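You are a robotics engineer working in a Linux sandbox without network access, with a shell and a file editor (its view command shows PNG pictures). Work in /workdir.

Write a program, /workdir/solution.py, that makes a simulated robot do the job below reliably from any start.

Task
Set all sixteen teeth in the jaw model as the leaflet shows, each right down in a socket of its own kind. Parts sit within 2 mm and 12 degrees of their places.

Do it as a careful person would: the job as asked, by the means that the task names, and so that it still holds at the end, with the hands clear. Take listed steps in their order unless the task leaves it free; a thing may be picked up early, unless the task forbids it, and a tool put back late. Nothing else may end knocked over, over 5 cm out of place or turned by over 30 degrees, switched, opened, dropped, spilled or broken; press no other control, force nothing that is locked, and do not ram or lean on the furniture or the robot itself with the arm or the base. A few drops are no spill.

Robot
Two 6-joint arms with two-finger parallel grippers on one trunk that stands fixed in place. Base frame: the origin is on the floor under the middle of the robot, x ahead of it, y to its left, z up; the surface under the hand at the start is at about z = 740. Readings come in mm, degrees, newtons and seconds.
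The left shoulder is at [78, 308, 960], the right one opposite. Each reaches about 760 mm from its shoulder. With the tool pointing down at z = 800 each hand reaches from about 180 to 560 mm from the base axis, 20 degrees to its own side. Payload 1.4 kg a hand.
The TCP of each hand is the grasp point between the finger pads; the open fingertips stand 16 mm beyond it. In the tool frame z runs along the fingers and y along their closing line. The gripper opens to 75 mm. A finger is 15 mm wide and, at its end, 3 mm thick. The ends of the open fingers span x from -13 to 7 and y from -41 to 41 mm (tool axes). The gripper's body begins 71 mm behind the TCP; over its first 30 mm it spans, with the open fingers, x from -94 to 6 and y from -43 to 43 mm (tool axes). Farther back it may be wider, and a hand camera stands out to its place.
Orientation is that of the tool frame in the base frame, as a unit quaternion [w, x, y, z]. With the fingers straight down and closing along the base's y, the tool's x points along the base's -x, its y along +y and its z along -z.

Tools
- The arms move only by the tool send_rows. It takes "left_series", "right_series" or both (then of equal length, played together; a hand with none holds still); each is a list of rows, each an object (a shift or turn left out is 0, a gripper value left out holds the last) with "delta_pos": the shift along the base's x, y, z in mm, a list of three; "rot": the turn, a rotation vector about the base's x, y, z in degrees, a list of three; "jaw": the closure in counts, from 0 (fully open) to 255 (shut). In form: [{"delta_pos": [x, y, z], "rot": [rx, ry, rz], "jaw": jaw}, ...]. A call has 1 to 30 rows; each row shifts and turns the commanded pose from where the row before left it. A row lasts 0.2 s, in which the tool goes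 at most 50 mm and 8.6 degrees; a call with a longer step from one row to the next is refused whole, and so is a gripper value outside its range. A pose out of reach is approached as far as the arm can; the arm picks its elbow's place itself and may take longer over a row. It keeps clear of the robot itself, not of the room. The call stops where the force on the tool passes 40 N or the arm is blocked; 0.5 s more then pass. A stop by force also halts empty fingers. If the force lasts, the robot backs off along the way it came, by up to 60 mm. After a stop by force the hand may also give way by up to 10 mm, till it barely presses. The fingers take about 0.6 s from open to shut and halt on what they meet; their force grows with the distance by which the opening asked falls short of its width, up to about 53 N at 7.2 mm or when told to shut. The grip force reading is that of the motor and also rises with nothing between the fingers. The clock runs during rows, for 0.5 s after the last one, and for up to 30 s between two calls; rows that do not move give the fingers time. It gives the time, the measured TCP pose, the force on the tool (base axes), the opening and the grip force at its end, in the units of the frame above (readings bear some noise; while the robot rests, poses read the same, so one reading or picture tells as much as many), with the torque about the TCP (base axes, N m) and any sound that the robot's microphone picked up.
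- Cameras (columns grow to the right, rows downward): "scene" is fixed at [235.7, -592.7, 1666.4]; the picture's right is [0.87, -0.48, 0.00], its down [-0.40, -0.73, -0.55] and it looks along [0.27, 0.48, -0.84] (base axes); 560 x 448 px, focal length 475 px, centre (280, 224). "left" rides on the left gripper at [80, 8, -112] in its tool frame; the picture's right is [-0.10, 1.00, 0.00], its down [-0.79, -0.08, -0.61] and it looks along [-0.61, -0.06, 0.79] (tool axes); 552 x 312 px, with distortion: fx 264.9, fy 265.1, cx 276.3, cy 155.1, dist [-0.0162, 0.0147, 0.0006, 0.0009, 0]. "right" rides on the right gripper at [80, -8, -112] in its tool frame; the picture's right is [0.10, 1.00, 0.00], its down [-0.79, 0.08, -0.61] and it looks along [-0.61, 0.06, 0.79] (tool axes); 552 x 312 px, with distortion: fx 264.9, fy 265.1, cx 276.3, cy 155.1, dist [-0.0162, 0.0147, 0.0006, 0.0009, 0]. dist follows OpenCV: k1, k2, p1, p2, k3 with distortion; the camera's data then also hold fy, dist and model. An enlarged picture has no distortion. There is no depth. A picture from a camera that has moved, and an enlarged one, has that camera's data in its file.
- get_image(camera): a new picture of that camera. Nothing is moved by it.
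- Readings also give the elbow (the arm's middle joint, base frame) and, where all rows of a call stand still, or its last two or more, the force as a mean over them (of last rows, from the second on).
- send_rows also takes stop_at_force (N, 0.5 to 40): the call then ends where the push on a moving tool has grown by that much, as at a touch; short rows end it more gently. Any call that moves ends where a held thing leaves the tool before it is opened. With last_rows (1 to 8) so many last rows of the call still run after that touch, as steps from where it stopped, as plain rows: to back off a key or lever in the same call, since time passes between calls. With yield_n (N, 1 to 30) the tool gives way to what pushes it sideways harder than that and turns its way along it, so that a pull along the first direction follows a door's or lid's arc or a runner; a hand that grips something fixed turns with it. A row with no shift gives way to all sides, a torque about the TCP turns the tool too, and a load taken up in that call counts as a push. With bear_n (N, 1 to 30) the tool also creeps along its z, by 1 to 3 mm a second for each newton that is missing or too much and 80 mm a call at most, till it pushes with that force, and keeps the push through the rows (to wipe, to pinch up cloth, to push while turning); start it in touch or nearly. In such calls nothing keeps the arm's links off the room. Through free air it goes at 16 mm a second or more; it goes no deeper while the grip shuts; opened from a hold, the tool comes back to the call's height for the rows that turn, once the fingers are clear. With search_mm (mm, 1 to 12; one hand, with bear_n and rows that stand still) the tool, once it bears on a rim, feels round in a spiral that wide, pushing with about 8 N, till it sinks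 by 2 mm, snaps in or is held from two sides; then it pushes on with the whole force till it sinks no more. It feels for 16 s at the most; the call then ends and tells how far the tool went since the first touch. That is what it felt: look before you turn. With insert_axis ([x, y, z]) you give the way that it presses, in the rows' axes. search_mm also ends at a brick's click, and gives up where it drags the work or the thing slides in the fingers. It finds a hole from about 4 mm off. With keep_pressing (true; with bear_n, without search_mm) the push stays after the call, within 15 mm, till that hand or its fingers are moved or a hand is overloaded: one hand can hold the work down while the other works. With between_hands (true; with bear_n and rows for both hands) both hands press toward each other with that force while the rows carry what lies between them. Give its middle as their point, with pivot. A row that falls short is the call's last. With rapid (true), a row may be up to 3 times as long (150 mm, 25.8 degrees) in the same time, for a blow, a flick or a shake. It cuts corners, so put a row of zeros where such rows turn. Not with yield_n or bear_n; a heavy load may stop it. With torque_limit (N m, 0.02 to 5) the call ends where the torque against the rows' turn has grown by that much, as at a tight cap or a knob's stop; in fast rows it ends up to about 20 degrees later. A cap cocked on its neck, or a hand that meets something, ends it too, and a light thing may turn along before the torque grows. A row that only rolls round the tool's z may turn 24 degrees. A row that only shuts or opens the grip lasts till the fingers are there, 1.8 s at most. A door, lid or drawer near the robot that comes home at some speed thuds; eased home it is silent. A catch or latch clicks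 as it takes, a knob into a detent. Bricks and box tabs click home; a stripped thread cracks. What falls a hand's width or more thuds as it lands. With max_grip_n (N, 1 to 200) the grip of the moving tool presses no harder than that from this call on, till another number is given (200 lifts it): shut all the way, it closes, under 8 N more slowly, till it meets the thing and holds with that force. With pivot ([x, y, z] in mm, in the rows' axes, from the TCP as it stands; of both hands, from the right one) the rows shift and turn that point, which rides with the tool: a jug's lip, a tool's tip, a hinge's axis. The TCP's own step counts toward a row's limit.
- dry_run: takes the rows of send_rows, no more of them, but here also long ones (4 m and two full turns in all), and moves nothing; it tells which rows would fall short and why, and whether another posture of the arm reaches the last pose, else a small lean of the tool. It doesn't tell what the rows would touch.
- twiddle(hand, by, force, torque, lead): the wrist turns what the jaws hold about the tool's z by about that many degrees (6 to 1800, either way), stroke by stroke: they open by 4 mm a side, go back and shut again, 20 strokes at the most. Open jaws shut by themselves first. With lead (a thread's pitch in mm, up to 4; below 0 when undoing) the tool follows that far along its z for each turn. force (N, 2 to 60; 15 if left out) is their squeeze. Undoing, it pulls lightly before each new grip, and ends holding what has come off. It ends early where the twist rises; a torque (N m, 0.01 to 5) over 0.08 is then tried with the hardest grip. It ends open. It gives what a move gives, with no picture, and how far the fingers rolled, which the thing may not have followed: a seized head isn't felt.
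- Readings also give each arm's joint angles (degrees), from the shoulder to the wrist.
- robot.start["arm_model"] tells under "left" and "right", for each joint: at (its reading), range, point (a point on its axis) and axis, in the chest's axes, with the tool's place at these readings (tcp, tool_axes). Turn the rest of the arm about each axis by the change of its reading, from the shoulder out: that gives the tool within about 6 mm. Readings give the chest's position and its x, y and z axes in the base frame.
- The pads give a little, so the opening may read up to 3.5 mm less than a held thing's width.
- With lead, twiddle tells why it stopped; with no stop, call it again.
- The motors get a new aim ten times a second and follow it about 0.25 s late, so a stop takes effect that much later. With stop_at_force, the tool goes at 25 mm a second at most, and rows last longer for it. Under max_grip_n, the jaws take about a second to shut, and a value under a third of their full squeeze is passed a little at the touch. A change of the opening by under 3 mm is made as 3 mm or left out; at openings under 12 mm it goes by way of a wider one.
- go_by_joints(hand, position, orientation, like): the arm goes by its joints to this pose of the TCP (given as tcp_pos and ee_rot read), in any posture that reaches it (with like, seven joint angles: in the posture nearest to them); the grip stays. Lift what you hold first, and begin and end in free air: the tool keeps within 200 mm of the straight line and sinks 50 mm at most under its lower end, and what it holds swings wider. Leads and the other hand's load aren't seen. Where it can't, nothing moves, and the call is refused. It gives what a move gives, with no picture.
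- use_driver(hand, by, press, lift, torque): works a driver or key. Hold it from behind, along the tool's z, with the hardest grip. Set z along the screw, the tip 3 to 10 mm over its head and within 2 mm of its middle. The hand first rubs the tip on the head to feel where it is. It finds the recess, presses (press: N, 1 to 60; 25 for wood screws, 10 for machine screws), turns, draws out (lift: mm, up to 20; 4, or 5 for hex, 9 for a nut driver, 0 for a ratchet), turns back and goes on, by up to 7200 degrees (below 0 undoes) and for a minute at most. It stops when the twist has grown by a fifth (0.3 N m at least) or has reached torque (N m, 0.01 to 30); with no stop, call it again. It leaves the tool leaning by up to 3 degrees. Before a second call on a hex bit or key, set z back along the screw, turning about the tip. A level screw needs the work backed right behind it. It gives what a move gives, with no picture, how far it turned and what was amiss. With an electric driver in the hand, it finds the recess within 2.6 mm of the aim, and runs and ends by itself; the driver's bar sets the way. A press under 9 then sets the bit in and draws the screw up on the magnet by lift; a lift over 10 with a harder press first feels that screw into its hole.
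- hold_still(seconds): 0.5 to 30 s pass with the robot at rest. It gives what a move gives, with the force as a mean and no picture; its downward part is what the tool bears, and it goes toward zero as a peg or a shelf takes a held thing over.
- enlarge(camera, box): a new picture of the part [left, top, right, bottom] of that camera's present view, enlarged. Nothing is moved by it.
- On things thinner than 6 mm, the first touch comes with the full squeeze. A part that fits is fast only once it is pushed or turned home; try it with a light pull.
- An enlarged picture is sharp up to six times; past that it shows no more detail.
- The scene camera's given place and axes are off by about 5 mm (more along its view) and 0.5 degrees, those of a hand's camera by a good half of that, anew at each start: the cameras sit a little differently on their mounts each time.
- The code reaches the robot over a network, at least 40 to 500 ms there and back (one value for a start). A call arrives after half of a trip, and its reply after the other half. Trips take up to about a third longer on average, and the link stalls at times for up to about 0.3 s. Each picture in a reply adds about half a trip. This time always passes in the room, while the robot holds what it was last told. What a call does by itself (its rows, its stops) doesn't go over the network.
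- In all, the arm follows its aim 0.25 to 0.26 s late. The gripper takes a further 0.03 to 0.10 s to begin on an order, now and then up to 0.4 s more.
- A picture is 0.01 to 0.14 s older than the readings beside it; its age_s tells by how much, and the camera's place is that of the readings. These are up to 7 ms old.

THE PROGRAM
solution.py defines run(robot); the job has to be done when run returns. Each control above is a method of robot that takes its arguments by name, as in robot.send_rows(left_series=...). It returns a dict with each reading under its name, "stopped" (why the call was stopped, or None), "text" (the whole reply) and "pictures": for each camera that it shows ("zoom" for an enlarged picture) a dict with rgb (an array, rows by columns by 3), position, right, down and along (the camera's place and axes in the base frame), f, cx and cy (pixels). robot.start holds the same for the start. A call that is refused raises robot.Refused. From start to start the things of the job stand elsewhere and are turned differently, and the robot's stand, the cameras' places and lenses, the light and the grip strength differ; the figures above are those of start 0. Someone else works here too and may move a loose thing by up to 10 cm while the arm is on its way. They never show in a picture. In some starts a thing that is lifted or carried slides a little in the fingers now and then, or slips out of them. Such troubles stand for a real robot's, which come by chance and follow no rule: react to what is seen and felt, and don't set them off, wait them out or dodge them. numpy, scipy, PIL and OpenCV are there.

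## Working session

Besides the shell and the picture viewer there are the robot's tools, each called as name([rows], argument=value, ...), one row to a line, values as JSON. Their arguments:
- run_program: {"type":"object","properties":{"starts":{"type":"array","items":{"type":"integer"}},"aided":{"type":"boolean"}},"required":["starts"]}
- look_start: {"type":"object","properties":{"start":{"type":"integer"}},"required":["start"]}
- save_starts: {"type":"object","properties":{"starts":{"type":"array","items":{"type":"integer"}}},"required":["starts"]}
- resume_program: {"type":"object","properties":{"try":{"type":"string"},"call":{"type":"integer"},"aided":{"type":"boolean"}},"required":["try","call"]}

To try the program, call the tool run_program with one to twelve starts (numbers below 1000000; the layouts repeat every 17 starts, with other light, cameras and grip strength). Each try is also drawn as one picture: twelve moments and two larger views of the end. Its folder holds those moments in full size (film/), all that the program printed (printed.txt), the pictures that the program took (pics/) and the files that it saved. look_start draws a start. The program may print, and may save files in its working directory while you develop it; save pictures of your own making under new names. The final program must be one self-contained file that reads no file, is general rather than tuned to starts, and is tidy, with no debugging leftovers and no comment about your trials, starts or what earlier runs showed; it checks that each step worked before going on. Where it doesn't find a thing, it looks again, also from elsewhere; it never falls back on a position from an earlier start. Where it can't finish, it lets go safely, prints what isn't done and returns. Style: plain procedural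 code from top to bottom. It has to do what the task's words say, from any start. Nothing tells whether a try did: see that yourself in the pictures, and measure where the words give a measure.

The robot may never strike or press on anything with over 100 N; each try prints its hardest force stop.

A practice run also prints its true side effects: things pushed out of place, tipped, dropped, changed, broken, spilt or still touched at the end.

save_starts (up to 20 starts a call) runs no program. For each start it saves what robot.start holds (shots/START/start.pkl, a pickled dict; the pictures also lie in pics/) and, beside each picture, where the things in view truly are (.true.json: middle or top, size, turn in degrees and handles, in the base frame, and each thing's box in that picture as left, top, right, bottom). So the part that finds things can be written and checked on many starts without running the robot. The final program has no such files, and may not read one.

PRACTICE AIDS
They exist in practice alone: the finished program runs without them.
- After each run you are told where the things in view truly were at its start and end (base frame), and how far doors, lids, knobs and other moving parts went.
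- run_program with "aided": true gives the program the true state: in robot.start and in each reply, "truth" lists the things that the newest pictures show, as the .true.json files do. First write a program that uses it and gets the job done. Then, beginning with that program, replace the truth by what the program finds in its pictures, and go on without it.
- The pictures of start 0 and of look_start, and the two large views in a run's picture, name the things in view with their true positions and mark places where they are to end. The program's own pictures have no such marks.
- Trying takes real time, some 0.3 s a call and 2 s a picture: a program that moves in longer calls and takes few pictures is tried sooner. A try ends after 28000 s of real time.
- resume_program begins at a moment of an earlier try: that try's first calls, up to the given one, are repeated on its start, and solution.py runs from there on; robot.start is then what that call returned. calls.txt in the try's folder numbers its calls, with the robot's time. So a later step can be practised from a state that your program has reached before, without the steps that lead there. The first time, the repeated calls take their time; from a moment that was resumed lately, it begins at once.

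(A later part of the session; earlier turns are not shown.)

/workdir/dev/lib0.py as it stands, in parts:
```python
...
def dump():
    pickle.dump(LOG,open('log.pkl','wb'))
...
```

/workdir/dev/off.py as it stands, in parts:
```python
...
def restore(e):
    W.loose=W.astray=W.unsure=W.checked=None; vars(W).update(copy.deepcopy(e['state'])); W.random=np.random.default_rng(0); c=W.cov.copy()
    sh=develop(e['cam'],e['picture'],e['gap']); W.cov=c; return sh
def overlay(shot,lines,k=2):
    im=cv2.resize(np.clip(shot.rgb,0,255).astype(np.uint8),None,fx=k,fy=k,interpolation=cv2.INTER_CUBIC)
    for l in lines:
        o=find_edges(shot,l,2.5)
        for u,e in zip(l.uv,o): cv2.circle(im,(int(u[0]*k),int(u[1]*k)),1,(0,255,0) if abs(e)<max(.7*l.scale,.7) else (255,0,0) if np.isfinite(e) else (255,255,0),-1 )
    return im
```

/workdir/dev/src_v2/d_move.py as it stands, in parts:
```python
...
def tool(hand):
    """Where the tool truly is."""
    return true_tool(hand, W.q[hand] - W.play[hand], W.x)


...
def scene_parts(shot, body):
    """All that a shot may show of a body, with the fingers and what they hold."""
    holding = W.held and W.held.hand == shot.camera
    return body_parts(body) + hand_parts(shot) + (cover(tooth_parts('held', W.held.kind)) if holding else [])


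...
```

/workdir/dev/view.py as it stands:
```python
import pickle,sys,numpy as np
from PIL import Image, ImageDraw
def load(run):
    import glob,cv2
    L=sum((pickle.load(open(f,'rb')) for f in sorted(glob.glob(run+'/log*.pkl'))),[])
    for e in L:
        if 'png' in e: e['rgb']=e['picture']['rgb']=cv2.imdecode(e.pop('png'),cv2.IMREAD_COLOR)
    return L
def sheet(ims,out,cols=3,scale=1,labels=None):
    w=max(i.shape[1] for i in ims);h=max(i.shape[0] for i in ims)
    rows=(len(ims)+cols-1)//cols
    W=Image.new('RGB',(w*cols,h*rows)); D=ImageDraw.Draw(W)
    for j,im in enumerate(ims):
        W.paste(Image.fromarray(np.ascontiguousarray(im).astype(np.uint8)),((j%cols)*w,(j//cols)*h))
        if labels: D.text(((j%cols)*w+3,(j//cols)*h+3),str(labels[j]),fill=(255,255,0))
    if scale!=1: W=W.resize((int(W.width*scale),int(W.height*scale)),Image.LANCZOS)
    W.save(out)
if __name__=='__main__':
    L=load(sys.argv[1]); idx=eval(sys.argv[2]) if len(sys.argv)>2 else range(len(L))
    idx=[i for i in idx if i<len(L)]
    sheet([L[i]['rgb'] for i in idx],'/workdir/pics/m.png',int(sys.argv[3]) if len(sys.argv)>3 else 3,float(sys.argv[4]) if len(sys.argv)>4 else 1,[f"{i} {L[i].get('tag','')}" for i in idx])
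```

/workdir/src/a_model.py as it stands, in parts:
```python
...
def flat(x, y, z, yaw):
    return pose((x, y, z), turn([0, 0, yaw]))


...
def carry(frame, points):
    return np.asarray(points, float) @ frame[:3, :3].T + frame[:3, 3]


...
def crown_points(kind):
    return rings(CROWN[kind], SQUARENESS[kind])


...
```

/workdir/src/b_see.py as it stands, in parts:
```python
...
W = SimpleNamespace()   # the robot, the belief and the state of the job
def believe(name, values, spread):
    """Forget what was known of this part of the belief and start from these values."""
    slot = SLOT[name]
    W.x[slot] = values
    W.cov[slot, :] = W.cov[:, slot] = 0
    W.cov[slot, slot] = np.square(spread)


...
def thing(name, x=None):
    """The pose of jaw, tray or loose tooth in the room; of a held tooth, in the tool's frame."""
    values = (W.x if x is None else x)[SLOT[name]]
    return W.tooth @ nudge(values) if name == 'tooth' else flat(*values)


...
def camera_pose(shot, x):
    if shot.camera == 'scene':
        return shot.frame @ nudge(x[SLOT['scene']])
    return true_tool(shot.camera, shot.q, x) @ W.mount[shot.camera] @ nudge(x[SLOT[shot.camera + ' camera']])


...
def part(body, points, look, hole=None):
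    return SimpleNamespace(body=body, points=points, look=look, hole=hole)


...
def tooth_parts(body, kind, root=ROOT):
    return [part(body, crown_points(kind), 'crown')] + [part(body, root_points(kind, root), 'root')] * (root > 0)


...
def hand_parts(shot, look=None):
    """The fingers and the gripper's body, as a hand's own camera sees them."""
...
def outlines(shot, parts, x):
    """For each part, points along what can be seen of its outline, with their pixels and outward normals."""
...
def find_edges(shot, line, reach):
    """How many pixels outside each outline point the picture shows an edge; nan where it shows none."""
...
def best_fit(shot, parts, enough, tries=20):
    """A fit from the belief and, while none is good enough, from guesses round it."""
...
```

```bash
cd /workdir && cat dev/hooks.py dev/e5.py dev/e7.py dev/off.py dev/ov.py dev/last.sh dev/ed.py; ls runs | tail -30
```

```text
# ======== development hooks
import pickle, copy, sys, traceback, time
np.set_printoptions(suppress=True, linewidth=170, precision=2)
_LOG = []; _MOV = []; _F = open('trace.txt', 'w'); _T = {'t': 0, 'n': 0}
def _say(*a): print(*a, file=_F, flush=True)
def _hname(h):
    if h is None: return 'None'
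    if h.body == 'tooth': return f'loose(root {h.root})'
    return f"{h.body}#{[id(o) for o in W.holes].index(id(h))}:{h.kind[:3]}"
def _state(): return copy.deepcopy({k: v for k, v in vars(W).items() if k not in ('robot', 'random')})
_develop = develop
def develop(camera, picture, gap):
    shot = _develop(camera, picture, gap)
    shot.index = len(_LOG)
    _LOG.append(dict(picture={k: v for k, v in picture.items() if k != 'rgb'}, cam=camera, gap=gap, png=cv2.imencode('.png', picture['rgb'])[1], state=_state(), tag=sys._getframe(2).f_code.co_name, fits=[], truth=_T.get('truth'), call=_T.get('calls')))
    return shot
_accept = accept
def accept(r):
    if _LOG:
        _LOG[r.shot.index]['fits'].append([(l.part.look, l.uv) for l in r.lines])
    d = ''
    for b in sorted({l.part.body for l in r.lines}):
        p = np.concatenate([l.points for l in r.lines if l.part.body == b]).mean(0)
        a0, a1 = in_camera(r.shot, b, W.x), in_camera(r.shot, b, r.x)
        d += f" {b} moved {carry(inverse(a0) @ a1, p) - p}"
        if b in ('held', 'tooth'): d += f" x {r.x[SLOT['tooth']]}"
    _say(f"   pic {r.shot.index} {sys._getframe(1).f_code.co_name} share {r.share:.2f}/{r.count} att {getattr(r, 'attempt', '')}{d}")
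    _accept(r)
_fit = fit
def fit(shot, *a, **k):
    r = _fit(shot, *a, **k); r.shot = shot; return r
_note = note
def note(reply):
    _T['t'] = reply['time']; _T['n'] += 1; _T['r'] = reply
    if reply.get('stopped'): _say('   STOP', reply['stopped'], reply['text'][:300].replace('\n', ' '))
    elif 'text' in reply and any(w in reply['text'] for w in ('short', 'sound', 'heard', 'thud', 'click')): _say('   TEXT', [l for l in reply['text'].split('\n') if any(w in l for w in ('short', 'sound', 'heard', 'thud', 'click'))])
    _note(reply)
    if hasattr(W, 'command'): _MOV.append((reply['time'], {h: (W.command[h].copy(), W.read[h].copy(), reply[h + '_joint angles'], reply[h + '_wrist_force']) for h in SIDE}, W.active))
    return reply
_steer = steer
def steer(hand, *goals, **k):
    goal = goals[-1]; before = goal[:3, 3] - tool(hand)[:3, 3]
    ok = _steer(hand, *goals, **k); t = tool(hand)
    _say(f"      steer {before} -> {goal[:3, 3] - t[:3, 3]} rot {turn_of(goal[:3, :3] @ t[:3, :3].T)} F {_T['r'][hand + '_wrist_force']} gap {W.gap[hand]} t {_T['t']}")
    return ok
class _Robot:
    def __init__(s, r): s.r = r; s.start = r.start; s.Refused = r.Refused
    def __getattr__(s, n):
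        def f(**k):
            rep = getattr(s.r, n)(**k); _T['calls'] = _T.get('calls', 0) + 1; _T['truth'] = rep.get('truth'); return rep
        return f
_pick = pick
def pick(move):
    _say(f"PICK call {_T['calls']} t {_T['t']} {move.hand} {_hname(move.source)} -> {_hname(move.target)} grip rot {turn_of(move.grip[:3, :3])} open {move.opening:.0f} cost {move.cost:.1f} seat {seat(move.source)[:3, 3]} axis {seat(move.source)[:3, 2]} -> {move.target and seat(move.target)[:3, 3]}")
    return _pick(move)
_place_costs = place_costs
def place_costs(hand, hole, grips, *a):
    c, f = _place_costs(hand, hole, grips, *a)
    if len(grips) == 1: _say(f"  PLACE cost {c} at {f[0][:3, 3]} rot {turn_of(f[0][:3, :3])} gap {W.gap[hand]}")
    return c, f
def _traced(name, show):
    f = globals()[name]
    def g(*a, **k):
        t0 = time.process_time()
        try: r = f(*a, **k)
        except Trouble as e:
            _say(f'  TROUBLE in {name}: {e} (call {_T.get("calls")})'); raise
        _say(f'  {name.upper()} [{time.process_time() - t0:.1f}s call {_T.get("calls")}]', show(r, *a)); return r
    globals()[name] = g
_traced('measure_tooth', lambda r, kind, place, first: f"{r} at {place} -> " + (f"{thing('tooth')[:3, 3]} axis {thing('tooth')[:3, 2]} loose {bool(W.loose)}" if r else ''))
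_traced('find_tooth', lambda r, kind: r)
_traced('lay_down', lambda r, hand: f'{W.astray}')
_traced('insert', lambda r, hand, hole, release: _hname(hole))
_traced('check_seat', lambda r, hole, shots: f'{_hname(hole)} {r}')
_traced('find_again', lambda r, hand, body: f'{body} {W.x[SLOT[body]]}')
_traced('inspect_jaw', lambda r: '')
_traced('back_off', lambda r: '')
_traced('plan', lambda r, kind: '')
_fit_loose = fit_loose
def fit_loose(shots, *a):
    t0 = time.process_time(); r = _fit_loose(shots, *a)
    _say(f"   loose pics {[s.index for s in shots]} share {r.share:.2f} {getattr(r, 'place', '')} root {r.loose.root if r.share else ''} [{time.process_time() - t0:.1f}s]")
    return r
_run = run
def run(robot):
    try: (experiment if 'experiment' in globals() else _run)(_Robot(robot))
    except BaseException: print(traceback.format_exc()[-200:]); _say(traceback.format_exc())
    finally:
        _say('END', _T['t'], {k: W.x[v].round(1).tolist() for k, v in SLOT.items()})
        _say('SEATS', [(h.kind[:3], seat(h)[:3, 3].round(1).tolist(), round(turn_of(seat(h)[:3, :3])[2])) for h in W.holes if h.body == 'jaw'])
        for k in range(0, len(_LOG), 60): pickle.dump(_LOG[k:k + 60], open(f'log{k // 60}.pkl', 'wb'))
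        pickle.dump(_MOV, open('mov.pkl', 'wb'))


_DROP = {'rows': None}
class _Dropper:
    """Opens the fingers for a moment after so many rows, and reports it like a slip."""
    def __init__(s, r): s.r = r; s.start = r.start; s.Refused = r.Refused
    def __getattr__(s, n): return getattr(s.r, n)
    def send_rows(s, **k):
        key = [a for a in k if a.endswith('_series')][0]; rows = k[key]
        if _DROP['rows'] is None or not W.held or any('jaw' in r for r in rows): return s.r.send_rows(**k)
        if _DROP['rows'] >= len(rows):
            _DROP['rows'] -= len(rows); return s.r.send_rows(**k)
        n = _DROP['rows']; _DROP['rows'] = None
        rows = [dict(r) for r in rows[:n + 3]]; rows[n]['jaw'] = int(255 * (1 - (W.gap[key[:-7]] + 9) / 75))
        s.r.send_rows(**{key: rows}); rep = s.r.send_rows(**{key: [{'jaw': 255}]})
        rep['stopped'] = 'stopped in row 1: the held thing left the tool'
        return rep


import os
def experiment(robot):
    """The whole job, with drops injected after random numbers of rows."""
    rng = np.random.default_rng(int(abs(robot.start['left_tcp_pos'][0] * 1000 + robot.start['right_tcp_pos'][1] * 77)))
    global pick
    inner = pick
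    def pick(move):
        if move.source.body != 'tooth' and rng.random() < 0.45:
            _DROP['rows'] = int(rng.integers(7, 36)); _say('WILL DROP after', _DROP['rows'])
        else: _DROP['rows'] = None
        return inner(move)
    _run(_Dropper(robot))
import sys,pickle,time,copy; sys.path.insert(0,'/workdir/dev')
from view import load,sheet
for f in ('a_model','b_see','c_plan','d_move','e_job'): exec(open(f'/workdir/src/{f}.py').read())
np.set_printoptions(suppress=True,linewidth=170,precision=2)
LAYS=pickle.load(open('/workdir/dev/layouts.pkl','rb'))
FULLK={'mol':MOLAR,'inc':INCISOR,'pre':PREMOLAR,'wis':WISDOM,'can':CANINE}
LAY={'left':['mol','inc','pre','wis','can','mol','inc','pre'],'right':['pre','mol','inc','can','wis','inc','pre','mol']}
def setup(s):
    st=pickle.load(open(f'/workdir/shots/{s}/start.pkl','rb'))
    begin(SimpleNamespace(start=st))
    for b,h in zip(TRAYS,SIDE):
        for o,k in zip([o for o in W.holes if o.body==b],LAY[h]): o.kind=FULLK[k]
        x,y,a=LAYS[s][h]; W.x[SLOT[b]]=(x,y,TRAY_Z,a)
    x,y,a=LAYS[s]['jaw']; W.x[SLOT['jaw']]=(x,y,GUM_Z,a)
    return st
def shotof(p): return develop(p['cam'],p,p['state'].get(p['cam']+'_finger_gap',0))
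def restore(e):
    W.loose=W.astray=W.unsure=W.checked=None; vars(W).update(copy.deepcopy(e['state'])); W.random=np.random.default_rng(0); c=W.cov.copy()
    sh=develop(e['cam'],e['picture'],e['gap']); W.cov=c; return sh
def overlay(shot,lines,k=2):
    im=cv2.resize(np.clip(shot.rgb,0,255).astype(np.uint8),None,fx=k,fy=k,interpolation=cv2.INTER_CUBIC)
    for l in lines:
        o=find_edges(shot,l,2.5)
        for u,e in zip(l.uv,o): cv2.circle(im,(int(u[0]*k),int(u[1]*k)),1,(0,255,0) if abs(e)<max(.7*l.scale,.7) else (255,0,0) if np.isfinite(e) else (255,255,0),-1 )
    return im
import sys,cv2,numpy as np; sys.path.insert(0,'/workdir/dev')
from view import *
import glob
run=glob.glob('/workdir/runs/'+sys.argv[1]+'*')[0]; L=load(run); idx=[i%len(L) for i in eval(sys.argv[2]) if i<len(L)]; ims=[]
k=float(sys.argv[4]) if len(sys.argv)>4 else 1
for i in idx:
    im=cv2.resize(L[i]['rgb'],None,fx=k,fy=k,interpolation=cv2.INTER_CUBIC if k>1 else cv2.INTER_AREA)
    for f in L[i]['fits']:
        for look,uv in f:
            for u in uv[::2]: cv2.circle(im,(int(u[0]*k),int(u[1]*k)),0 if k<1.3 else 1,(0,255,0) if look!='root' else (0,0,255),-1)
    ims.append(im[:int(360*k)] if L[i]['cam']!='scene' else cv2.resize(im,None,fx=.7,fy=.7))
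sheet(ims,'/workdir/pics/m.png',int(sys.argv[3]) if len(sys.argv)>3 else 3,1,[f"{i} {L[i]['cam']} {L[i]['tag']}" for i in idx])
#!/bin/bash
# trace from the last STOP on, without steering and refresh lines
f=/workdir/runs/$1/trace.txt; n=$(grep -n "STOP" $f | tail -${3:-1} | head -1 | cut -d: -f1)
tail -n +$n $f | grep -v "^      steer\|refresh share\|^END\|^SEATS" | cut -c1-170 | head -${2:-30}
def sub(f,*pairs):
    p=f'/workdir/src/{f}.py' if '/' not in f else f; s=open(p).read()
    for a,b in zip(pairs[::2],pairs[1::2]):
        assert s.count(a)>=1,(f,a[:70]); s=s.replace(a,b)
    open(p,'w').write(s)
def between(f,a,b,new):
    p=f'/workdir/src/{f}.py'; s=open(p).read(); i=s.index(a); j=s.index(b,i) if b else len(s)
    open(p,'w').write(s[:i]+new+s[j:])
015_start0
015_start30
015_start5
015_start8
016_start1001
016_start30
016_start77777
017_start1001
017_start30
017_start77777
018_start0
018_start2
018_start5
018_start8
019_start0
019_start11
019_start2
019_start30
019_start5
019_start7
020_start0
020_start11
020_start2
020_start5
021_start11
021_start12
021_start2
021_start3
021_start5
021_start7
```

```bash
cd /workdir && grep -v "^      steer" runs/021_start3/trace.txt | cut -c1-190 | grep -n "" | sed -n '/pic 13[0-9]/,$p' | head -80
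```

```text
254:   pic 131 refresh share 0.64/254 att  jaw moved [ 0.58  0.05 -1.94]
255:   loose pics [128, 129, 130, 131] share 0.46 [663.18 -39.74 768.89] root 27.7 [3.8s]
256:  MEASURE_TOOTH [4.5s call 461] False at [692.06 -43.21 763.36] -> 
257:   pic 132 refresh share 0.95/338 att  tray 1 moved [-2.23 -5.55 -3.76]
258:   loose pics [132] share 0.77 [399.47 204.02 749.83] root 27.7 [1.5s]
259:   pic 133 refresh share 0.91/223 att  tray 1 moved [-0.54  0.94  0.98]
260:   pic 134 refresh share 0.85/259 att  tray 1 moved [ 0.39 -0.26  0.09]
261:   pic 135 refresh share 0.90/260 att  tray 1 moved [-0.32  0.78  0.17]
262:   loose pics [132, 133, 134, 135] share 0.88 [400.19 203.75 748.84] root 27.7 [4.2s]
263:  MEASURE_TOOTH [4.5s call 469] True at [399.47 204.02 749.83] -> [400.33 203.76 748.68] axis [ 0.61 -0.77  0.17] loose True
264:  FIND_TOOTH [24.9s call 469] True
265:  PLAN [0.9s call 469] 
266:PICK call 469 t 1030.9 left loose(root 27.7) -> jaw#4:pre grip rot [153.48  -0.   -94.05] open 35 cost 2.0 seat [400.33 203.76 748.68] axis [ 0.61 -0.77  0.17] -> [558.61 -56.17 801.72]
267:   pic 136 refresh share 0.88/92 att  tooth moved [-0.09  1.21 -1.54] x [-2.51 -0.34  0.3  -6.5   0.14  5.62]
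268:   pic 137 refresh share 0.87/105 att  tooth moved [0.38 0.66 0.45] x [-2.5  -0.35  0.28 -6.39 -0.    5.96]
269:   pic 138 see_held share 0.66/102 att  held moved [-0.12  0.01 -0.01] x [-0.  0. -0. -0. -0. -0.]
270:  PLACE cost [1.82] at [0. 0. 9.] rot [  0.  -0. 180.] gap 24.0
271:   pic 139 refresh share 0.68/310 att  jaw moved [ 2.62 -0.15  4.28]
272:  TROUBLE in insert: the jaw does not look as expected (call 484)
273:   pic 152 study share 0.87/459 att  jaw moved [ -3.29 -31.09  -0.34]
274:  FIND_AGAIN [7.8s call 516] jaw [ 480.17 -108.31  801.71  -12.32]
275:  BACK_OFF [7.8s call 516] 
276:  PLACE cost [1.81] at [0. 0. 9.] rot [  0.  -0. 180.] gap 24.0
277:   pic 153 refresh share 0.70/322 att  jaw moved [-0.26 -3.11  1.08]
278:  TROUBLE in insert: the jaw does not look as expected (call 522)
279:   pic 156 study share 0.88/418 att  jaw moved [-1.88 32.94 -0.41]
280:  FIND_AGAIN [0.8s call 529] jaw [ 479.69 -110.99  801.66  -12.79]
281:  BACK_OFF [0.8s call 529] 
282:  PLACE cost [1.82] at [0. 0. 9.] rot [  0.  -0. 180.] gap 24.0
283:   pic 157 refresh share 0.69/328 att  jaw moved [1.04 1.21 0.11]
284:  TROUBLE in insert: the jaw does not look as expected (call 535)
285:   pic 170 study share 0.88/453 att  jaw moved [ -3.83 -31.98  -0.15]
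286:  FIND_AGAIN [7.4s call 569] jaw [ 479.22 -107.85  801.64  -12.26]
287:  BACK_OFF [7.4s call 569] 
288:  PLACE cost [1.83] at [0. 0. 9.] rot [  0.  -0. 180.] gap 23.9
289:   pic 171 refresh share 0.71/314 att  jaw moved [-0.25 -2.93  0.1 ]
290:  TROUBLE in insert: the jaw does not look as expected (call 575)
291:  TROUBLE in find_again: the jaw is not to be found (call 608)
292:  TROUBLE in back_off: the jaw is not to be found (call 608)
293:  LAY_DOWN [0.1s call 615] [325.   100.   752.08]
294:END 1517.8 {'scene': [0.0, 0.0, 0.0, 0.0, 0.0, 0.0], 'tooth': [0.0, -0.0, 0.0, 0.0, 0.0, -0.0], 'jaw': [593.6, -255.7, 801.6, -54.4], 'tray 1': [573.3, 165.0, 776.4, -71.7], 'tray 2': [378.8
295:SEATS [('inc', [602.1, -249.6, 801.6], 28), ('inc', [621.8, -242.5, 801.6], 10), ('can', [644.8, -243.9, 801.6], -17), ('pre', [667.5, -253.8, 801.6], -28), ('pre', [688.1, -266.1, 801.6], -
```

```bash
cd /workdir && python3 dev/ov.py 021_start3 "[138,139,140,141,153,154]" 3 0.8
```

```text
(no output)
```

View /workdir/pics/m.png

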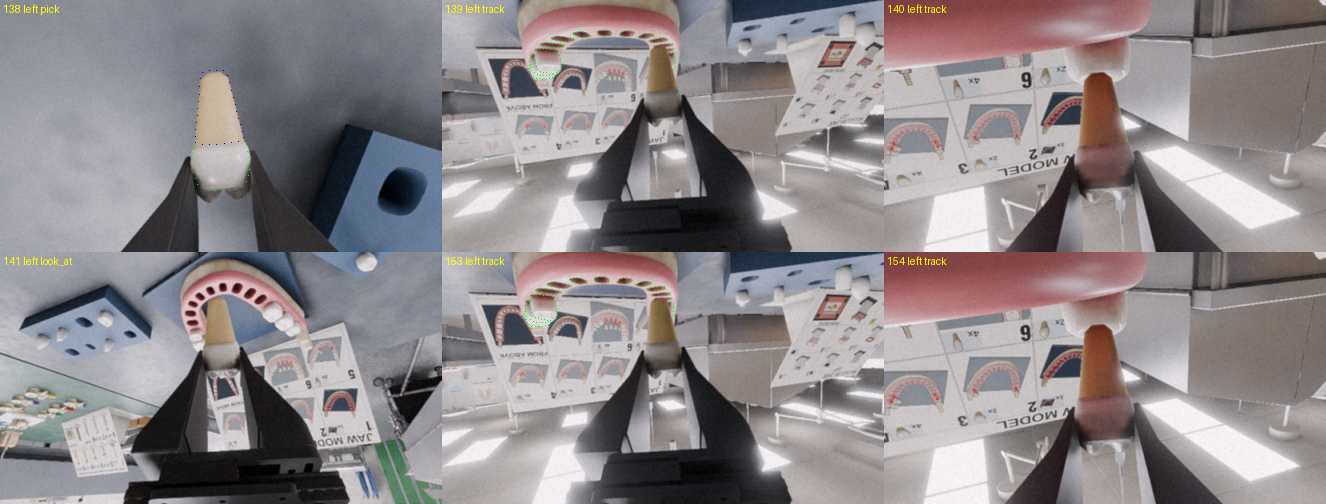

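```bash
cd /workdir && cat > dev/t40.py <<'E'
import re,glob,numpy as np,cv2,collections
out=collections.defaultdict(list)
for f in sorted(glob.glob('runs/01[3-9]*/trace.txt')+glob.glob('runs/02*/trace.txt')):
    for l in open(f):
        m=re.match(r'PICK .*? (left|right) (.*?) -> (\S+(?: \d\S+)?) grip rot \[(.*?)\].*cost ([\d.]+)',l)
        if m:
            R=cv2.Rodrigues(np.radians(np.array(m[4].split(),float)))[0]
            pitch=np.degrees(np.arctan2(-R[2,0],-R[2,2]))
            key=('loose' if 'loose' in m[2] else 'tray', 'fetch' if m[3]=='None' else m[3][:3])
            out[key].append((round(pitch),float(m[5])))
for k,v in out.items():
    v=np.array(v); print(k,len(v)); print(' pitch',sorted(collections.Counter(v[:,0].astype(int).tolist()).items())); print(' cost',np.percentile(v[:,1],[10,50,75,90,95,99,100]).round(1))
    if k[0]=='loose' and k[1]!='fetch': print(sorted(map(tuple,v.tolist())))
E
python3 dev/t40.py
```

```text
('tray', 'jaw') 262
 pitch [(6, 2), (9, 2), (12, 2), (15, 22), (18, 17), (21, 13), (24, 20), (27, 19), (30, 13), (33, 23), (36, 19), (39, 27), (40, 2), (42, 8), (45, 34), (48, 20), (51, 12), (54, 6), (57, 1)]
 cost [0.5 0.9 1.2 2.1 3.8 5.2 5.6]
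('loose', 'fetch') 30
 pitch [(-93, 1), (-74, 1), (-59, 1), (-57, 1), (7, 1), (32, 3), (33, 2), (42, 2), (83, 1), (88, 1), (92, 1), (100, 1), (104, 4), (107, 2), (109, 2), (110, 3), (112, 1), (117, 1), (119, 1)]
 cost [0.1 0.8 4.6 4.7 4.9 5.1 5.1]
('loose', 'jaw') 53
 pitch [(-15, 3), (9, 2), (15, 1), (18, 1), (21, 2), (30, 1), (45, 1), (48, 3), (51, 5), (52, 2), (54, 6), (57, 2), (60, 7), (63, 3), (66, 14)]
 cost [ 1.1  3.5 11.7 55.8 64.  71.5 73.2]
[(-15.0, 11.7), (-15.0, 16.5), (-15.0, 50.1), (9.0, 1.1), (9.0, 10.7), (15.0, 0.5), (18.0, 0.5), (21.0, 0.5), (21.0, 0.7), (30.0, 0.7), (45.0, 2.8), (48.0, 1.2), (48.0, 1.2), (48.0, 1.2), (51.0, 1.3), (51.0, 1.4), (51.0, 1.5), (51.0, 1.8), (51.0, 2.6), (52.0, 7.3), (52.0, 9.3), (54.0, 1.6), (54.0, 2.7), (54.0, 2.7), (54.0, 3.5), (54.0, 10.3), (54.0, 17.1), (57.0, 1.6), (57.0, 7.8), (60.0, 1.8), (60.0, 2.0), (60.0, 2.0), (60.0, 3.0), (60.0, 3.4), (60.0, 6.0), (60.0, 7.8), (63.0, 2.0), (63.0, 3.5), (63.0, 3.8), (66.0, 5.0), (66.0, 5.8), (66.0, 5.8), (66.0, 11.5), (66.0, 15.0), (66.0, 16.0), (66.0, 50.0), (66.0, 52.0), (66.0, 56.7), (66.0, 58.2), (66.0, 61.4), (66.0, 67.9), (66.0, 69.9), (66.0, 73.2)]
```

```bash
cd /workdir && cat > dev/t41.py <<'E'
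exec(open('/workdir/dev/off.py').read())
L=load('/workdir/runs/021_start3'); ims=[]
for i in (139,140,154):
    sh=restore(L[i]); print(i, camera_pose(sh,W.x)[:3,3], tool('left')[:3,3], tool('left')[:3,2], (tool('left')@thing('tooth'))[:3,3], W.q['left'])
    ims.append(overlay(sh,outlines(sh,scene_parts(sh,'jaw'),W.x),1))
sheet(ims,'/workdir/pics/m.png',3,1)
E
python3 dev/t41.py; grep -n -A8 "pic 139 refresh" runs/021_start3/trace.txt | cut -c1-200
```

```text
139 [271.13 -92.14 871.9 ] [406.78 -78.93 882.25] [ 0.85  0.11 -0.52] [420.18 -77.66 861.92] [ 60.24  37.74  88.75  18.49 141.17  50.45]
140 [412.98 -71.96 798.55] [535.69 -60.89 857.66] [ 0.98  0.13 -0.17] [555.43 -58.71 843.59] [ 49.87  53.67  89.16 -37.19 145.04  15.04]
154 [411.73 -68.76 796.64] [534.34 -56.94 856.64] [ 0.98  0.14 -0.17] [554.07 -54.61 842.59] [ 49.95  53.31  89.96 -37.69 145.21  15.1 ]
419:   pic 139 refresh share 0.68/310 att  jaw moved [ 2.62 -0.15  4.28]
420-      steer [134.01  20.32 -23.33] -> [ 3.07  2.63 -1.86] rot [-0.16 -0.03  0.17] F [-2.8, 2.8, 1.1] gap 24.0 t 1065.2
421-  TROUBLE in insert: the jaw does not look as expected (call 484)
422-      steer [ 0.    0.   24.34] -> [ 0.44 -0.05  5.49] rot [-0.21 -0.05 -0.02] F [0.2, -0.8, -1.0] gap 24.0 t 1067.9
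423-   pic 152 study share 0.87/459 att  jaw moved [ -3.29 -31.09  -0.34]
424-  FIND_AGAIN [7.8s call 516] jaw [ 480.17 -108.31  801.71  -12.32]
425-  BACK_OFF [7.8s call 516] 
426-  PLACE cost [1.81] at [0. 0. 9.] rot [  0.  -0. 180.] gap 24.0
427-   pic 153 refresh share 0.70/322 att  jaw moved [-0.26 -3.11  1.08]
```

View /workdir/pics/m.png

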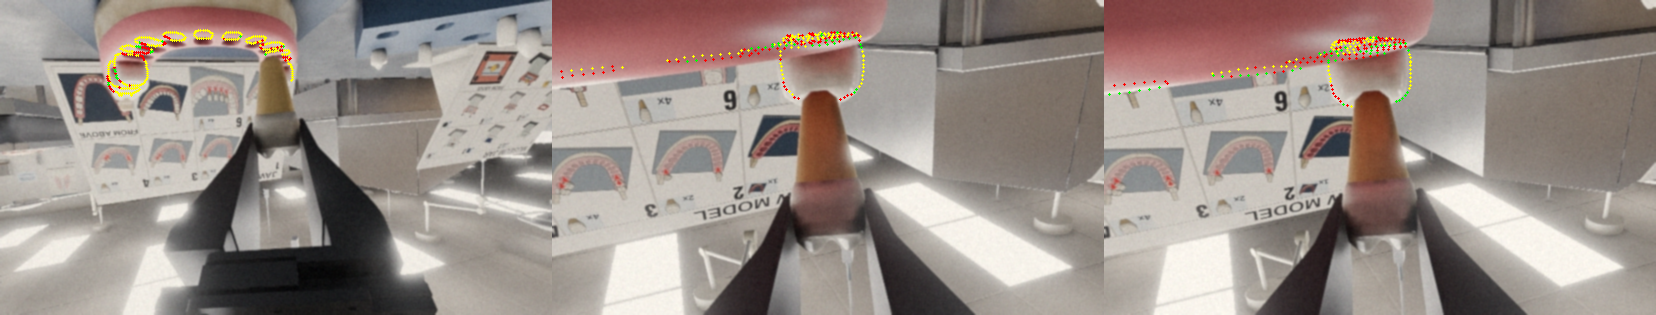

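```bash
cd /workdir && grep -v "^      steer" runs/021_start5/trace.txt | cut -c1-190 | sed -n '/pic 40 /,/pic 60 /p' | head -40; echo; grep -v "^      steer" runs/021_start3/trace.txt | cut -c1-190 | sed -n '/pic 78 /,/pic 96 /p' | head -40; echo;  grep -v "^      steer" runs/021_start12/trace.txt | cut -c1-190 | sed -n '/pic 40 /,/pic 52 /p' | head -30
```

```text
   pic 40 refresh share 0.95/293 att  jaw moved [-2.24  1.91 -0.79]
   loose pics [40] share 0.92 [486.63  -9.81 781.46] root 27.7 [1.0s]
   pic 41 refresh share 0.93/366 att  jaw moved [0.37 0.02 0.02]
   pic 42 refresh share 0.88/295 att  jaw moved [ 0.02 -0.21  0.08]
   pic 43 refresh share 0.90/476 att  jaw moved [-0.03 -0.35  0.8 ]
   loose pics [40, 41, 42, 43] share 0.86 [486.69 -10.99 783.69] root 27.7 [4.3s]
  MEASURE_TOOTH [4.6s call 141] True at [486.63  -9.81 781.46] -> [486.99 -10.01 781.42] axis [ 0.   -0.04  1.  ] loose True
  FIND_TOOTH [5.7s call 141] True
  PLAN [0.8s call 141] 
PICK call 141 t 247.1 right loose(root 27.7) -> jaw#13:mol grip rot [106.65  94.05 -61.08] open 44 cost 7.3 seat [486.99 -10.01 781.42] axis [ 0.   -0.04  1.  ] -> [593.12 -18.48 801.74]
   pic 44 refresh share 0.66/96 att  tooth moved [-1.01 -0.11  1.  ] x [ 3.64  1.03  0.7  -2.22  0.24  3.11]
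   pic 45 refresh share 0.72/112 att  tooth moved [ 1.   -0.16  0.98] x [ 3.75  1.29  0.77 -1.96  0.28  3.18]
   pic 46 see_held share 0.56/115 att  held moved [0.01 0.   0.  ] x [ 0. -0.  0. -0. -0.  0.]
  PLACE cost [2.03] at [0. 0. 4.] rot [   0.    0. -172.] gap 33.6
   pic 47 refresh share 0.90/434 att  jaw moved [ 0.95  0.34 -2.76]
   pic 48 refresh share 0.94/111 att  jaw moved [-0.87  2.48 -1.14]
   pic 48 see_held share 0.63/114 att  held moved [ 0.28 -0.23 -0.24] x [ 0.24 -0.17 -0.21 -1.34  1.13  0.17]
  INSERT [0.2s call 167] jaw#13:mol
   pic 49 refresh share 0.57/138 att  jaw moved [-1.36  0.89  3.03]
   pic 50 refresh share 0.84/582 att  jaw moved [ 0.09  0.16 -1.26]
  CHECK_SEAT [0.1s call 171] jaw#13:mol True
  PLAN [0.7s call 171] 
PICK call 171 t 298.8 right tray 2#25:mol -> jaw#14:mol grip rot [  0. 135.   0.] open 41 cost 1.4 seat [ 491.48 -242.03  775.92] axis [0. 0. 1.] -> [627.98 -26.62 801.61]
   pic 51 refresh share 0.79/525 att  tray 2 moved [ 0.51 -2.63 -2.64]
   pic 52 refresh share 0.71/455 att  tray 2 moved [ 0.96 -0.04  0.37]
   pic 53 see_held share 0.77/111 att  held moved [0.25 0.21 1.53] x [ 0.29  0.19  1.48  0.65 -1.32  0.13]
  PLACE cost [1.22] at [0. 0. 4.] rot [0. 0. 0.] gap 29.8
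   pic 54 refresh share 0.79/376 att  jaw moved [1.3  1.21 2.36]
  TROUBLE in insert: the jaw does not look as expected (call 189)
   pic 57 study share 0.89/438 att  jaw moved [-1.01  1.5   0.3 ]
  FIND_AGAIN [0.3s call 196] jaw [492.73  54.39 801.59   3.07]
  BACK_OFF [0.3s call 196] 
  PLACE cost [1.03] at [0. 0. 4.] rot [0. 0. 0.] gap 29.8
   pic 58 refresh share 0.79/374 att  jaw moved [1.37 0.78 0.9 ]
   pic 59 refresh share 0.54/65 att  jaw moved [-7.41 -0.27  8.08]
   pic 59 see_held share 0.60/111 att  held moved [-0.07  0.09  0.86] x [-0.01  0.09  0.75 -0.55  0.45  0.  ]
   pic 60 refresh share 0.61/67 att  jaw moved [-3.77  1.66  0.91]

   pic 78 refresh share 0.87/594 att  tray 2 moved [0.12 0.26 0.18]
   loose pics [75, 76, 77, 78] share 0.72 [ 340.29 -369.    788.64] root 27.7 [3.6s]
  MEASURE_TOOTH [3.9s call 272] True at [ 340.17 -369.36  787.72] -> [ 339.87 -369.16  789.37] axis [-0.55 -0.8   0.23] loose True
  FIND_TOOTH [5.3s call 272] True
  PLAN [0.4s call 272] 
PICK call 272 t 558.5 right loose(root 27.7) -> jaw#13:mol grip rot [ 116.4  -117.75   10.3 ] open 44 cost 50.1 seat [ 339.87 -369.16  789.37] axis [-0.55 -0.8   0.23] -> [ 553.91 -210.55  8
   pic 79 refresh share 0.65/57 att  tooth moved [-1.77  0.21 -0.64] x [-0.28 -0.64 -0.1  -2.96 -7.27 -3.68]
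   pic 80 refresh share 0.57/49 att  tooth moved [-0.91  0.7   0.02] x [-0.19 -0.61 -0.   -2.99 -7.29 -3.32]
   pic 81 see_held share 0.37/87 att  held moved [-0.01 -0.   -0.01] x [-0. -0. -0.  0.  0. -0.]
  PLACE cost [inf] at [0. 0. 0.] rot [0. 0. 0.] gap 32.6
  PLACE cost [inf] at [0. 0. 0.] rot [0. 0. 0.] gap 32.6
  PLACE cost [0.5] at [0. 0. 4.] rot [  0.  -0. 180.] gap 32.6
   pic 82 refresh share 0.99/378 att  tray 2 moved [1.7  2.31 0.07]
   pic 83 refresh share 0.97/457 att  tray 2 moved [-0.56  0.09  0.05]
   pic 83 see_held share 0.40/89 att  held moved [0.82 0.51 0.58] x [ 0.67  0.36  0.48 -1.69  1.6  -0.02]
  INSERT [0.3s call 293] tray 2#25:mol
  PLAN [0.7s call 294] 
PICK call 294 t 599.7 right tray 2#25:mol -> jaw#13:mol grip rot [178.46  -0.   -23.49] open 41 cost 0.7 seat [ 360.64 -349.46  776.07] axis [0. 0. 1.] -> [ 554.05 -210.44  801.94]
   pic 85 refresh share 0.86/555 att  tray 2 moved [-1.76  0.29  0.18]
   pic 86 refresh share 0.83/555 att  tray 2 moved [-0.17  0.24 -0.07]
   pic 87 see_held share 0.48/101 att  held moved [ 0.01 -0.    0.02] x [ 0. -0.  0.  0. -0. -0.]
  PLACE cost [0.48] at [0. 0. 4.] rot [  0.  -0. 180.] gap 32.9
   pic 88 refresh share 0.87/353 att  jaw moved [ 1.92 -0.55 -0.13]
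   pic 89 refresh share 0.88/137 att  jaw moved [ 0.11  0.38 -0.06]
   pic 89 see_held share 0.38/101 att  held moved [-0.2   0.14  0.63] x [-0.24  0.12  0.6  -0.46  0.98  0.02]
  INSERT [0.3s call 313] jaw#13:mol
   pic 90 refresh share 0.68/223 att  jaw moved [ 0.28 -0.17 -0.15]
   pic 91 refresh share 0.88/590 att  jaw moved [-1.09 -0.29  1.09]
  CHECK_SEAT [0.1s call 317] jaw#13:mol True
  PLACE cost [inf] at [0. 0. 0.] rot [0. 0. 0.] gap 74.9
  PLAN [0.2s call 317] 
WILL DROP after 23
PICK call 317 t 635.9 left tray 1#21:mol -> jaw#5:mol grip rot [  0. 132.   0.] open 41 cost 1.3 seat [596.07 200.3  775.84] axis [0. 0. 1.] -> [590.51 -55.28 801.92]
   pic 92 refresh share 0.69/516 att  tray 1 moved [-0.02  0.09 -1.7 ]
   pic 93 refresh share 0.75/474 att  tray 1 moved [1.17 0.43 0.34]
   pic 94 see_held share 0.62/111 att  held moved [0.13 0.16 1.31] x [ 0.22  0.12  1.19  1.52 -0.55 -0.02]
  PLACE cost [0.52] at [0. 0. 4.] rot [0. 0. 0.] gap 29.9
   STOP stopped in row 1: the held thing left the tool time: 674.2 left_tcp_pos: [476.2, 0.0, 933.0] left_ee_rot: [0.318, 0.147, 0.937, -0.013] left_wrist_force: [-0.5, -0.2, -0.6] left_mean
  TROUBLE in insert: the tooth slipped from the fingers (call 334)
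  BACK_OFF [0.0s call 335] 

   pic 40 see_held share 0.72/101 att  held moved [0.8  0.24 0.99] x [ 0.65  0.19  0.96  0.97 -1.65  0.08]
  PLACE cost [0.95] at [0. 0. 4.] rot [0. 0. 0.] gap 25.8
   STOP stopped in row 1: the held thing left the tool time: 266.2 left_tcp_pos: [500.1, 113.1, 921.1] left_ee_rot: [0.233, 0.097, 0.967, 0.031] left_wrist_force: [-1.0, 1.7, 0.2] left_mean 
  TROUBLE in insert: the tooth slipped from the fingers (call 129)
  BACK_OFF [0.0s call 130] 
   pic 41 refresh share 0.94/221 att  jaw moved [ 0.45  2.12 -0.68]
   loose pics [41] share 0.76 [513.03 131.22 752.8 ] root 27.7 [1.3s]
   pic 42 refresh share 0.94/381 att  tray 2 moved [ 4.83 -0.2   1.99]
   pic 43 refresh share 0.88/510 att  tray 2 moved [-1.39 -0.51 -1.07]
   pic 44 refresh share 0.82/554 att  tray 2 moved [-0.3   1.2   1.48]
   loose pics [41, 42, 43, 44] share 0.55 [509.38 132.68 760.07] root 27.7 [5.1s]
  MEASURE_TOOTH [5.4s call 139] True at [513.03 131.22 752.8 ] -> [508.91 132.51 760.9 ] axis [ 0.75 -0.25  0.61] loose True
  FIND_TOOTH [6.7s call 139] True
  PLAN [0.5s call 139] 
PICK call 139 t 284.6 left loose(root 27.7) -> None grip rot [124.52  12.85 -22.19] open 56 cost 4.7 seat [508.91 132.51 760.9 ] axis [ 0.75 -0.25  0.61] -> None
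   pic 45 refresh share 0.38/97 att  tooth moved [ 2.09 -1.28 -0.06] x [  4.75   8.9   -0.82 -27.22   7.26   4.18]
  BACK_OFF [0.0s call 146] 
   pic 47 refresh share 0.85/550 att  tray 2 moved [ 1.54 -1.49 -0.29]
   loose pics [47] share 0.78 [513.78 128.96 751.67] root 27.7 [1.6s]
   pic 48 refresh share 0.93/388 att  tray 2 moved [ 0.87 -0.08  0.47]
   pic 49 refresh share 0.86/501 att  tray 2 moved [-0.53 -0.37 -0.56]
   pic 50 refresh share 0.82/553 att  tray 2 moved [0.69 0.34 0.31]
   loose pics [47, 48, 49, 50] share 0.63 [509.96 133.23 759.49] root 27.7 [5.0s]
  MEASURE_TOOTH [5.3s call 155] True at [513.78 128.96 751.67] -> [509.3  133.   760.67] axis [ 0.76 -0.25  0.6 ] loose True
  FIND_TOOTH [7.0s call 155] True
  PLAN [0.5s call 155] 
PICK call 155 t 323.4 left loose(root 27.7) -> None grip rot [124.33  11.09 -22.62] open 56 cost 4.7 seat [509.3  133.   760.67] axis [ 0.76 -0.25  0.6 ] -> None
   pic 51 refresh share 0.37/98 att  tooth moved [ 2.22 -1.15 -1.14] x [  0.05   8.24   1.07 -26.7   -9.54  -1.67]
  BACK_OFF [0.0s call 162] 
   pic 53 refresh share 0.87/555 att  tray 2 moved [1.05 0.33 1.05]
```

```bash
cd /workdir && cat > dev/t41.py <<'E'
exec(open('/workdir/dev/off.py').read())
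ims=[];names=[]
for run,idx in (('021_start5',(45,46,47)),('021_start3',(80,81,83)),('021_start12',(43,44,45))):
  L=load('/workdir/runs/'+run)
  for i in idx:
    sh=restore(L[i]); 
    im=cv2.resize(L[i]['rgb'],None,fx=1,fy=1)
    for f in L[i]['fits']:
        for look,uv in f:
            for u in uv: cv2.circle(im,(int(u[0]),int(u[1])),0,(0,255,0) if look!='root' else (0,0,255),-1)
    if not L[i]['fits'] and W.loose: im=overlay(sh,outlines(sh,scene_parts(sh,'tooth'),W.x),1)
    ims.append(im); names.append(f"{run} {i} {L[i]['tag']}")
sheet(ims,'/workdir/pics/m.png',3,1,names)
E
python3 dev/t41.py
```

```text
(no output)
```

View /workdir/pics/m.png

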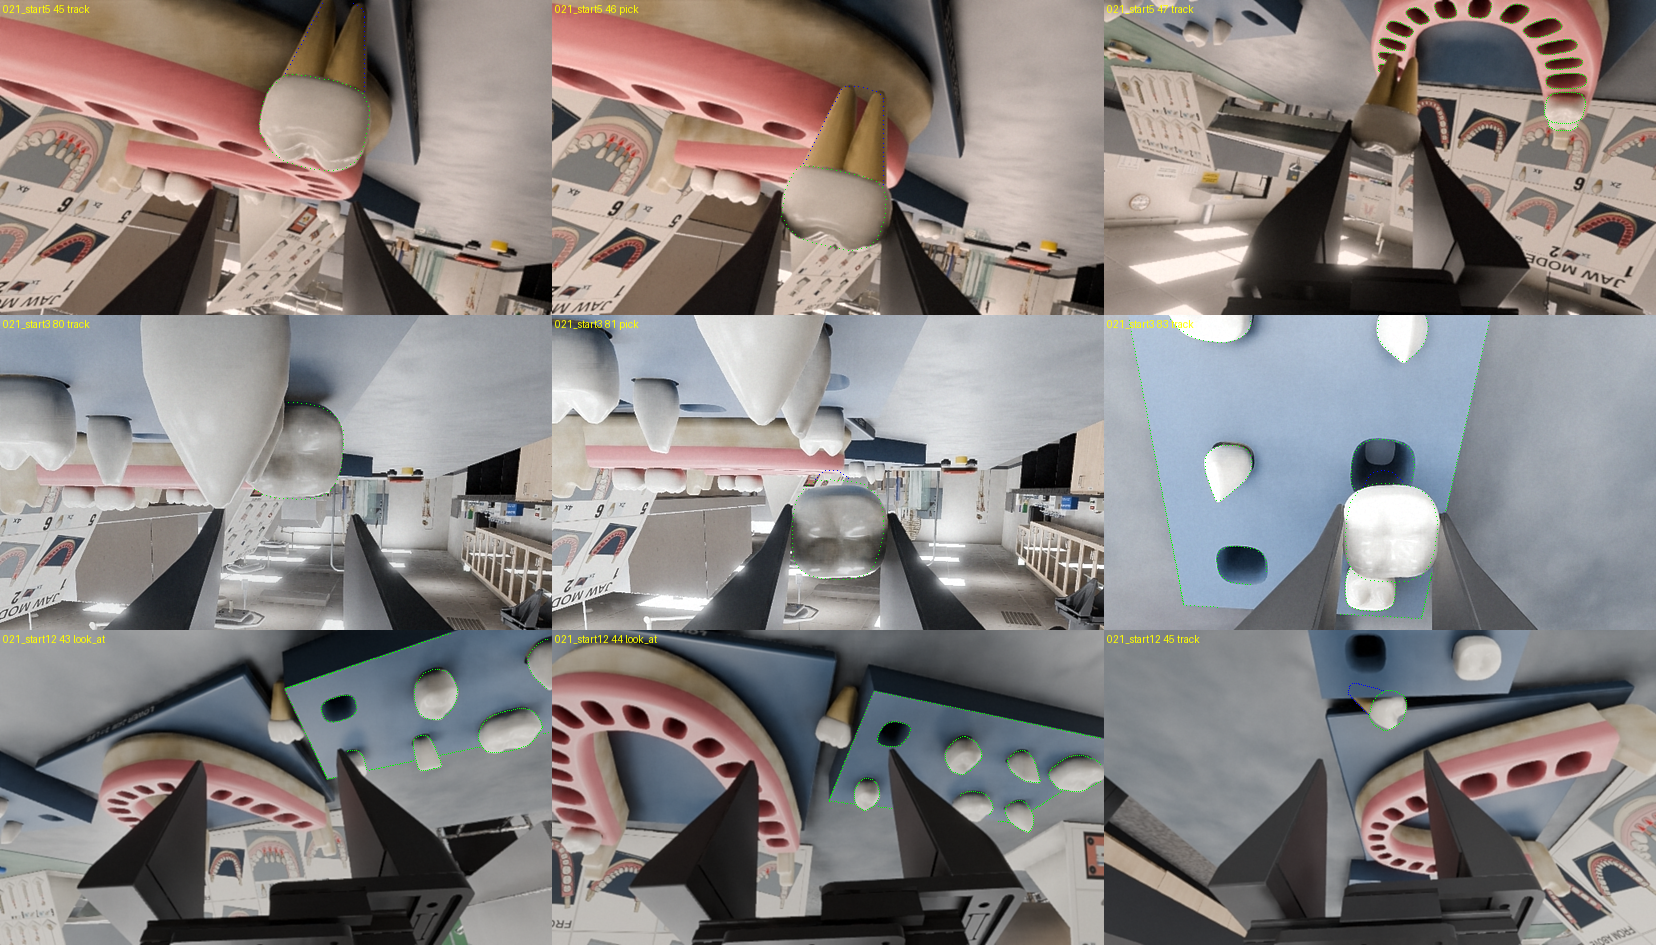

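```bash
cd /workdir && cat > dev/t42.py <<'E'
exec(open('/workdir/dev/off.py').read())
import glob,re
from multiprocessing import Pool
def job(run):
    txt=open(run+'/trace.txt').read().split('PICK call')[1:]
    idx=[]
    for t in txt:
        h=t.split('\n')[0]
        m=re.search(r'pic (\d+) see_held',t)
        if 'loose' in h and '-> None' not in h and m: idx.append((int(m[1]),re.findall(r'CHECK_SEAT.*(True|False)',t)[:1]))
    if not idx: return []
    L=load(run); out=[]
    for i,ok in idx:
        out.append((run[-12:],i,ok,{k:L[i][k] for k in ('state','cam','picture','gap')}))
    return out
runs=sorted(glob.glob('/workdir/runs/01[78]*')+glob.glob('/workdir/runs/02*'))
with Pool(4) as p: R=sum(p.map(job,runs),[])
pickle.dump(R,open('/workdir/dev/rolls.pkl','wb')); print(len(R))
E
python3 dev/t42.py
cat > dev/t43.py <<'E'
exec(open('/workdir/dev/off.py').read())
R=pickle.load(open('/workdir/dev/rolls.pkl','rb'))
for run,i,ok,e in sorted(R,key=lambda r:r[3]['state']['held'].kind):
    shot=restore(e); parts, thought = tooth_parts('held', W.held.kind) + hand_parts(shot), W.tooth; s=''
    for roll in (0,90):
        W.tooth = thought @ flat(0, 0, 0, roll)
        believe('tooth', 0, [3, 1, 3, 4, 7, 4])
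        result = best_fit(shot, parts, 0.65, 6)
        offsets = np.concatenate([find_edges(shot, line, 2) / line.scale for line in result.lines if line.part.look == 'root']+[[np.nan]])
        co = np.concatenate([find_edges(shot, line, 2) / line.scale for line in result.lines if line.part.look == 'crown']+[[np.nan]])
        misfit = np.ptp(carry(thing('tooth', result.x), crown_points(W.held.kind))[:, 1]) - 1.4 - W.gap[shot.camera]
        s+=f" | root {np.nan_to_num(np.exp(-offsets**2/.5)).mean():.2f}/{len(offsets):2d} crown {np.nan_to_num(np.exp(-co**2/.5)).mean():.2f} mis {misfit:4.1f}"
    print(run,i,W.held.kind[:3],W.gap[shot.camera],''.join(ok)[:1],s)
E
python3 dev/t43.py
```

```text
multiprocessing.pool.RemoteTraceback: 
"""
Traceback (most recent call last):
  File "/workdir/dev/t42.py", line 14, in job
    out.append((run[-12:],i,ok,{k:L[i][k] for k in ('state','cam','picture','gap')}))
                                  ~^^^
IndexError: list index out of range
"""

The above exception was the direct cause of the following exception:

Traceback (most recent call last):
  File "/workdir/dev/t42.py", line 17, in <module>
    with Pool(4) as p: R=sum(p.map(job,runs),[])
                             ~~~~~^^^^^^^^^^
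IndexError: list index out of range
Traceback (most recent call last):
  File "/workdir/dev/t43.py", line 2, in <module>
    R=pickle.load(open('/workdir/dev/rolls.pkl','rb'))
                  ~~~~^^^^^^^^^^^^^^^^^^^^^^^^^^^^^^^
FileNotFoundError: [Errno 2] No such file or directory: '/workdir/dev/rolls.pkl'
```

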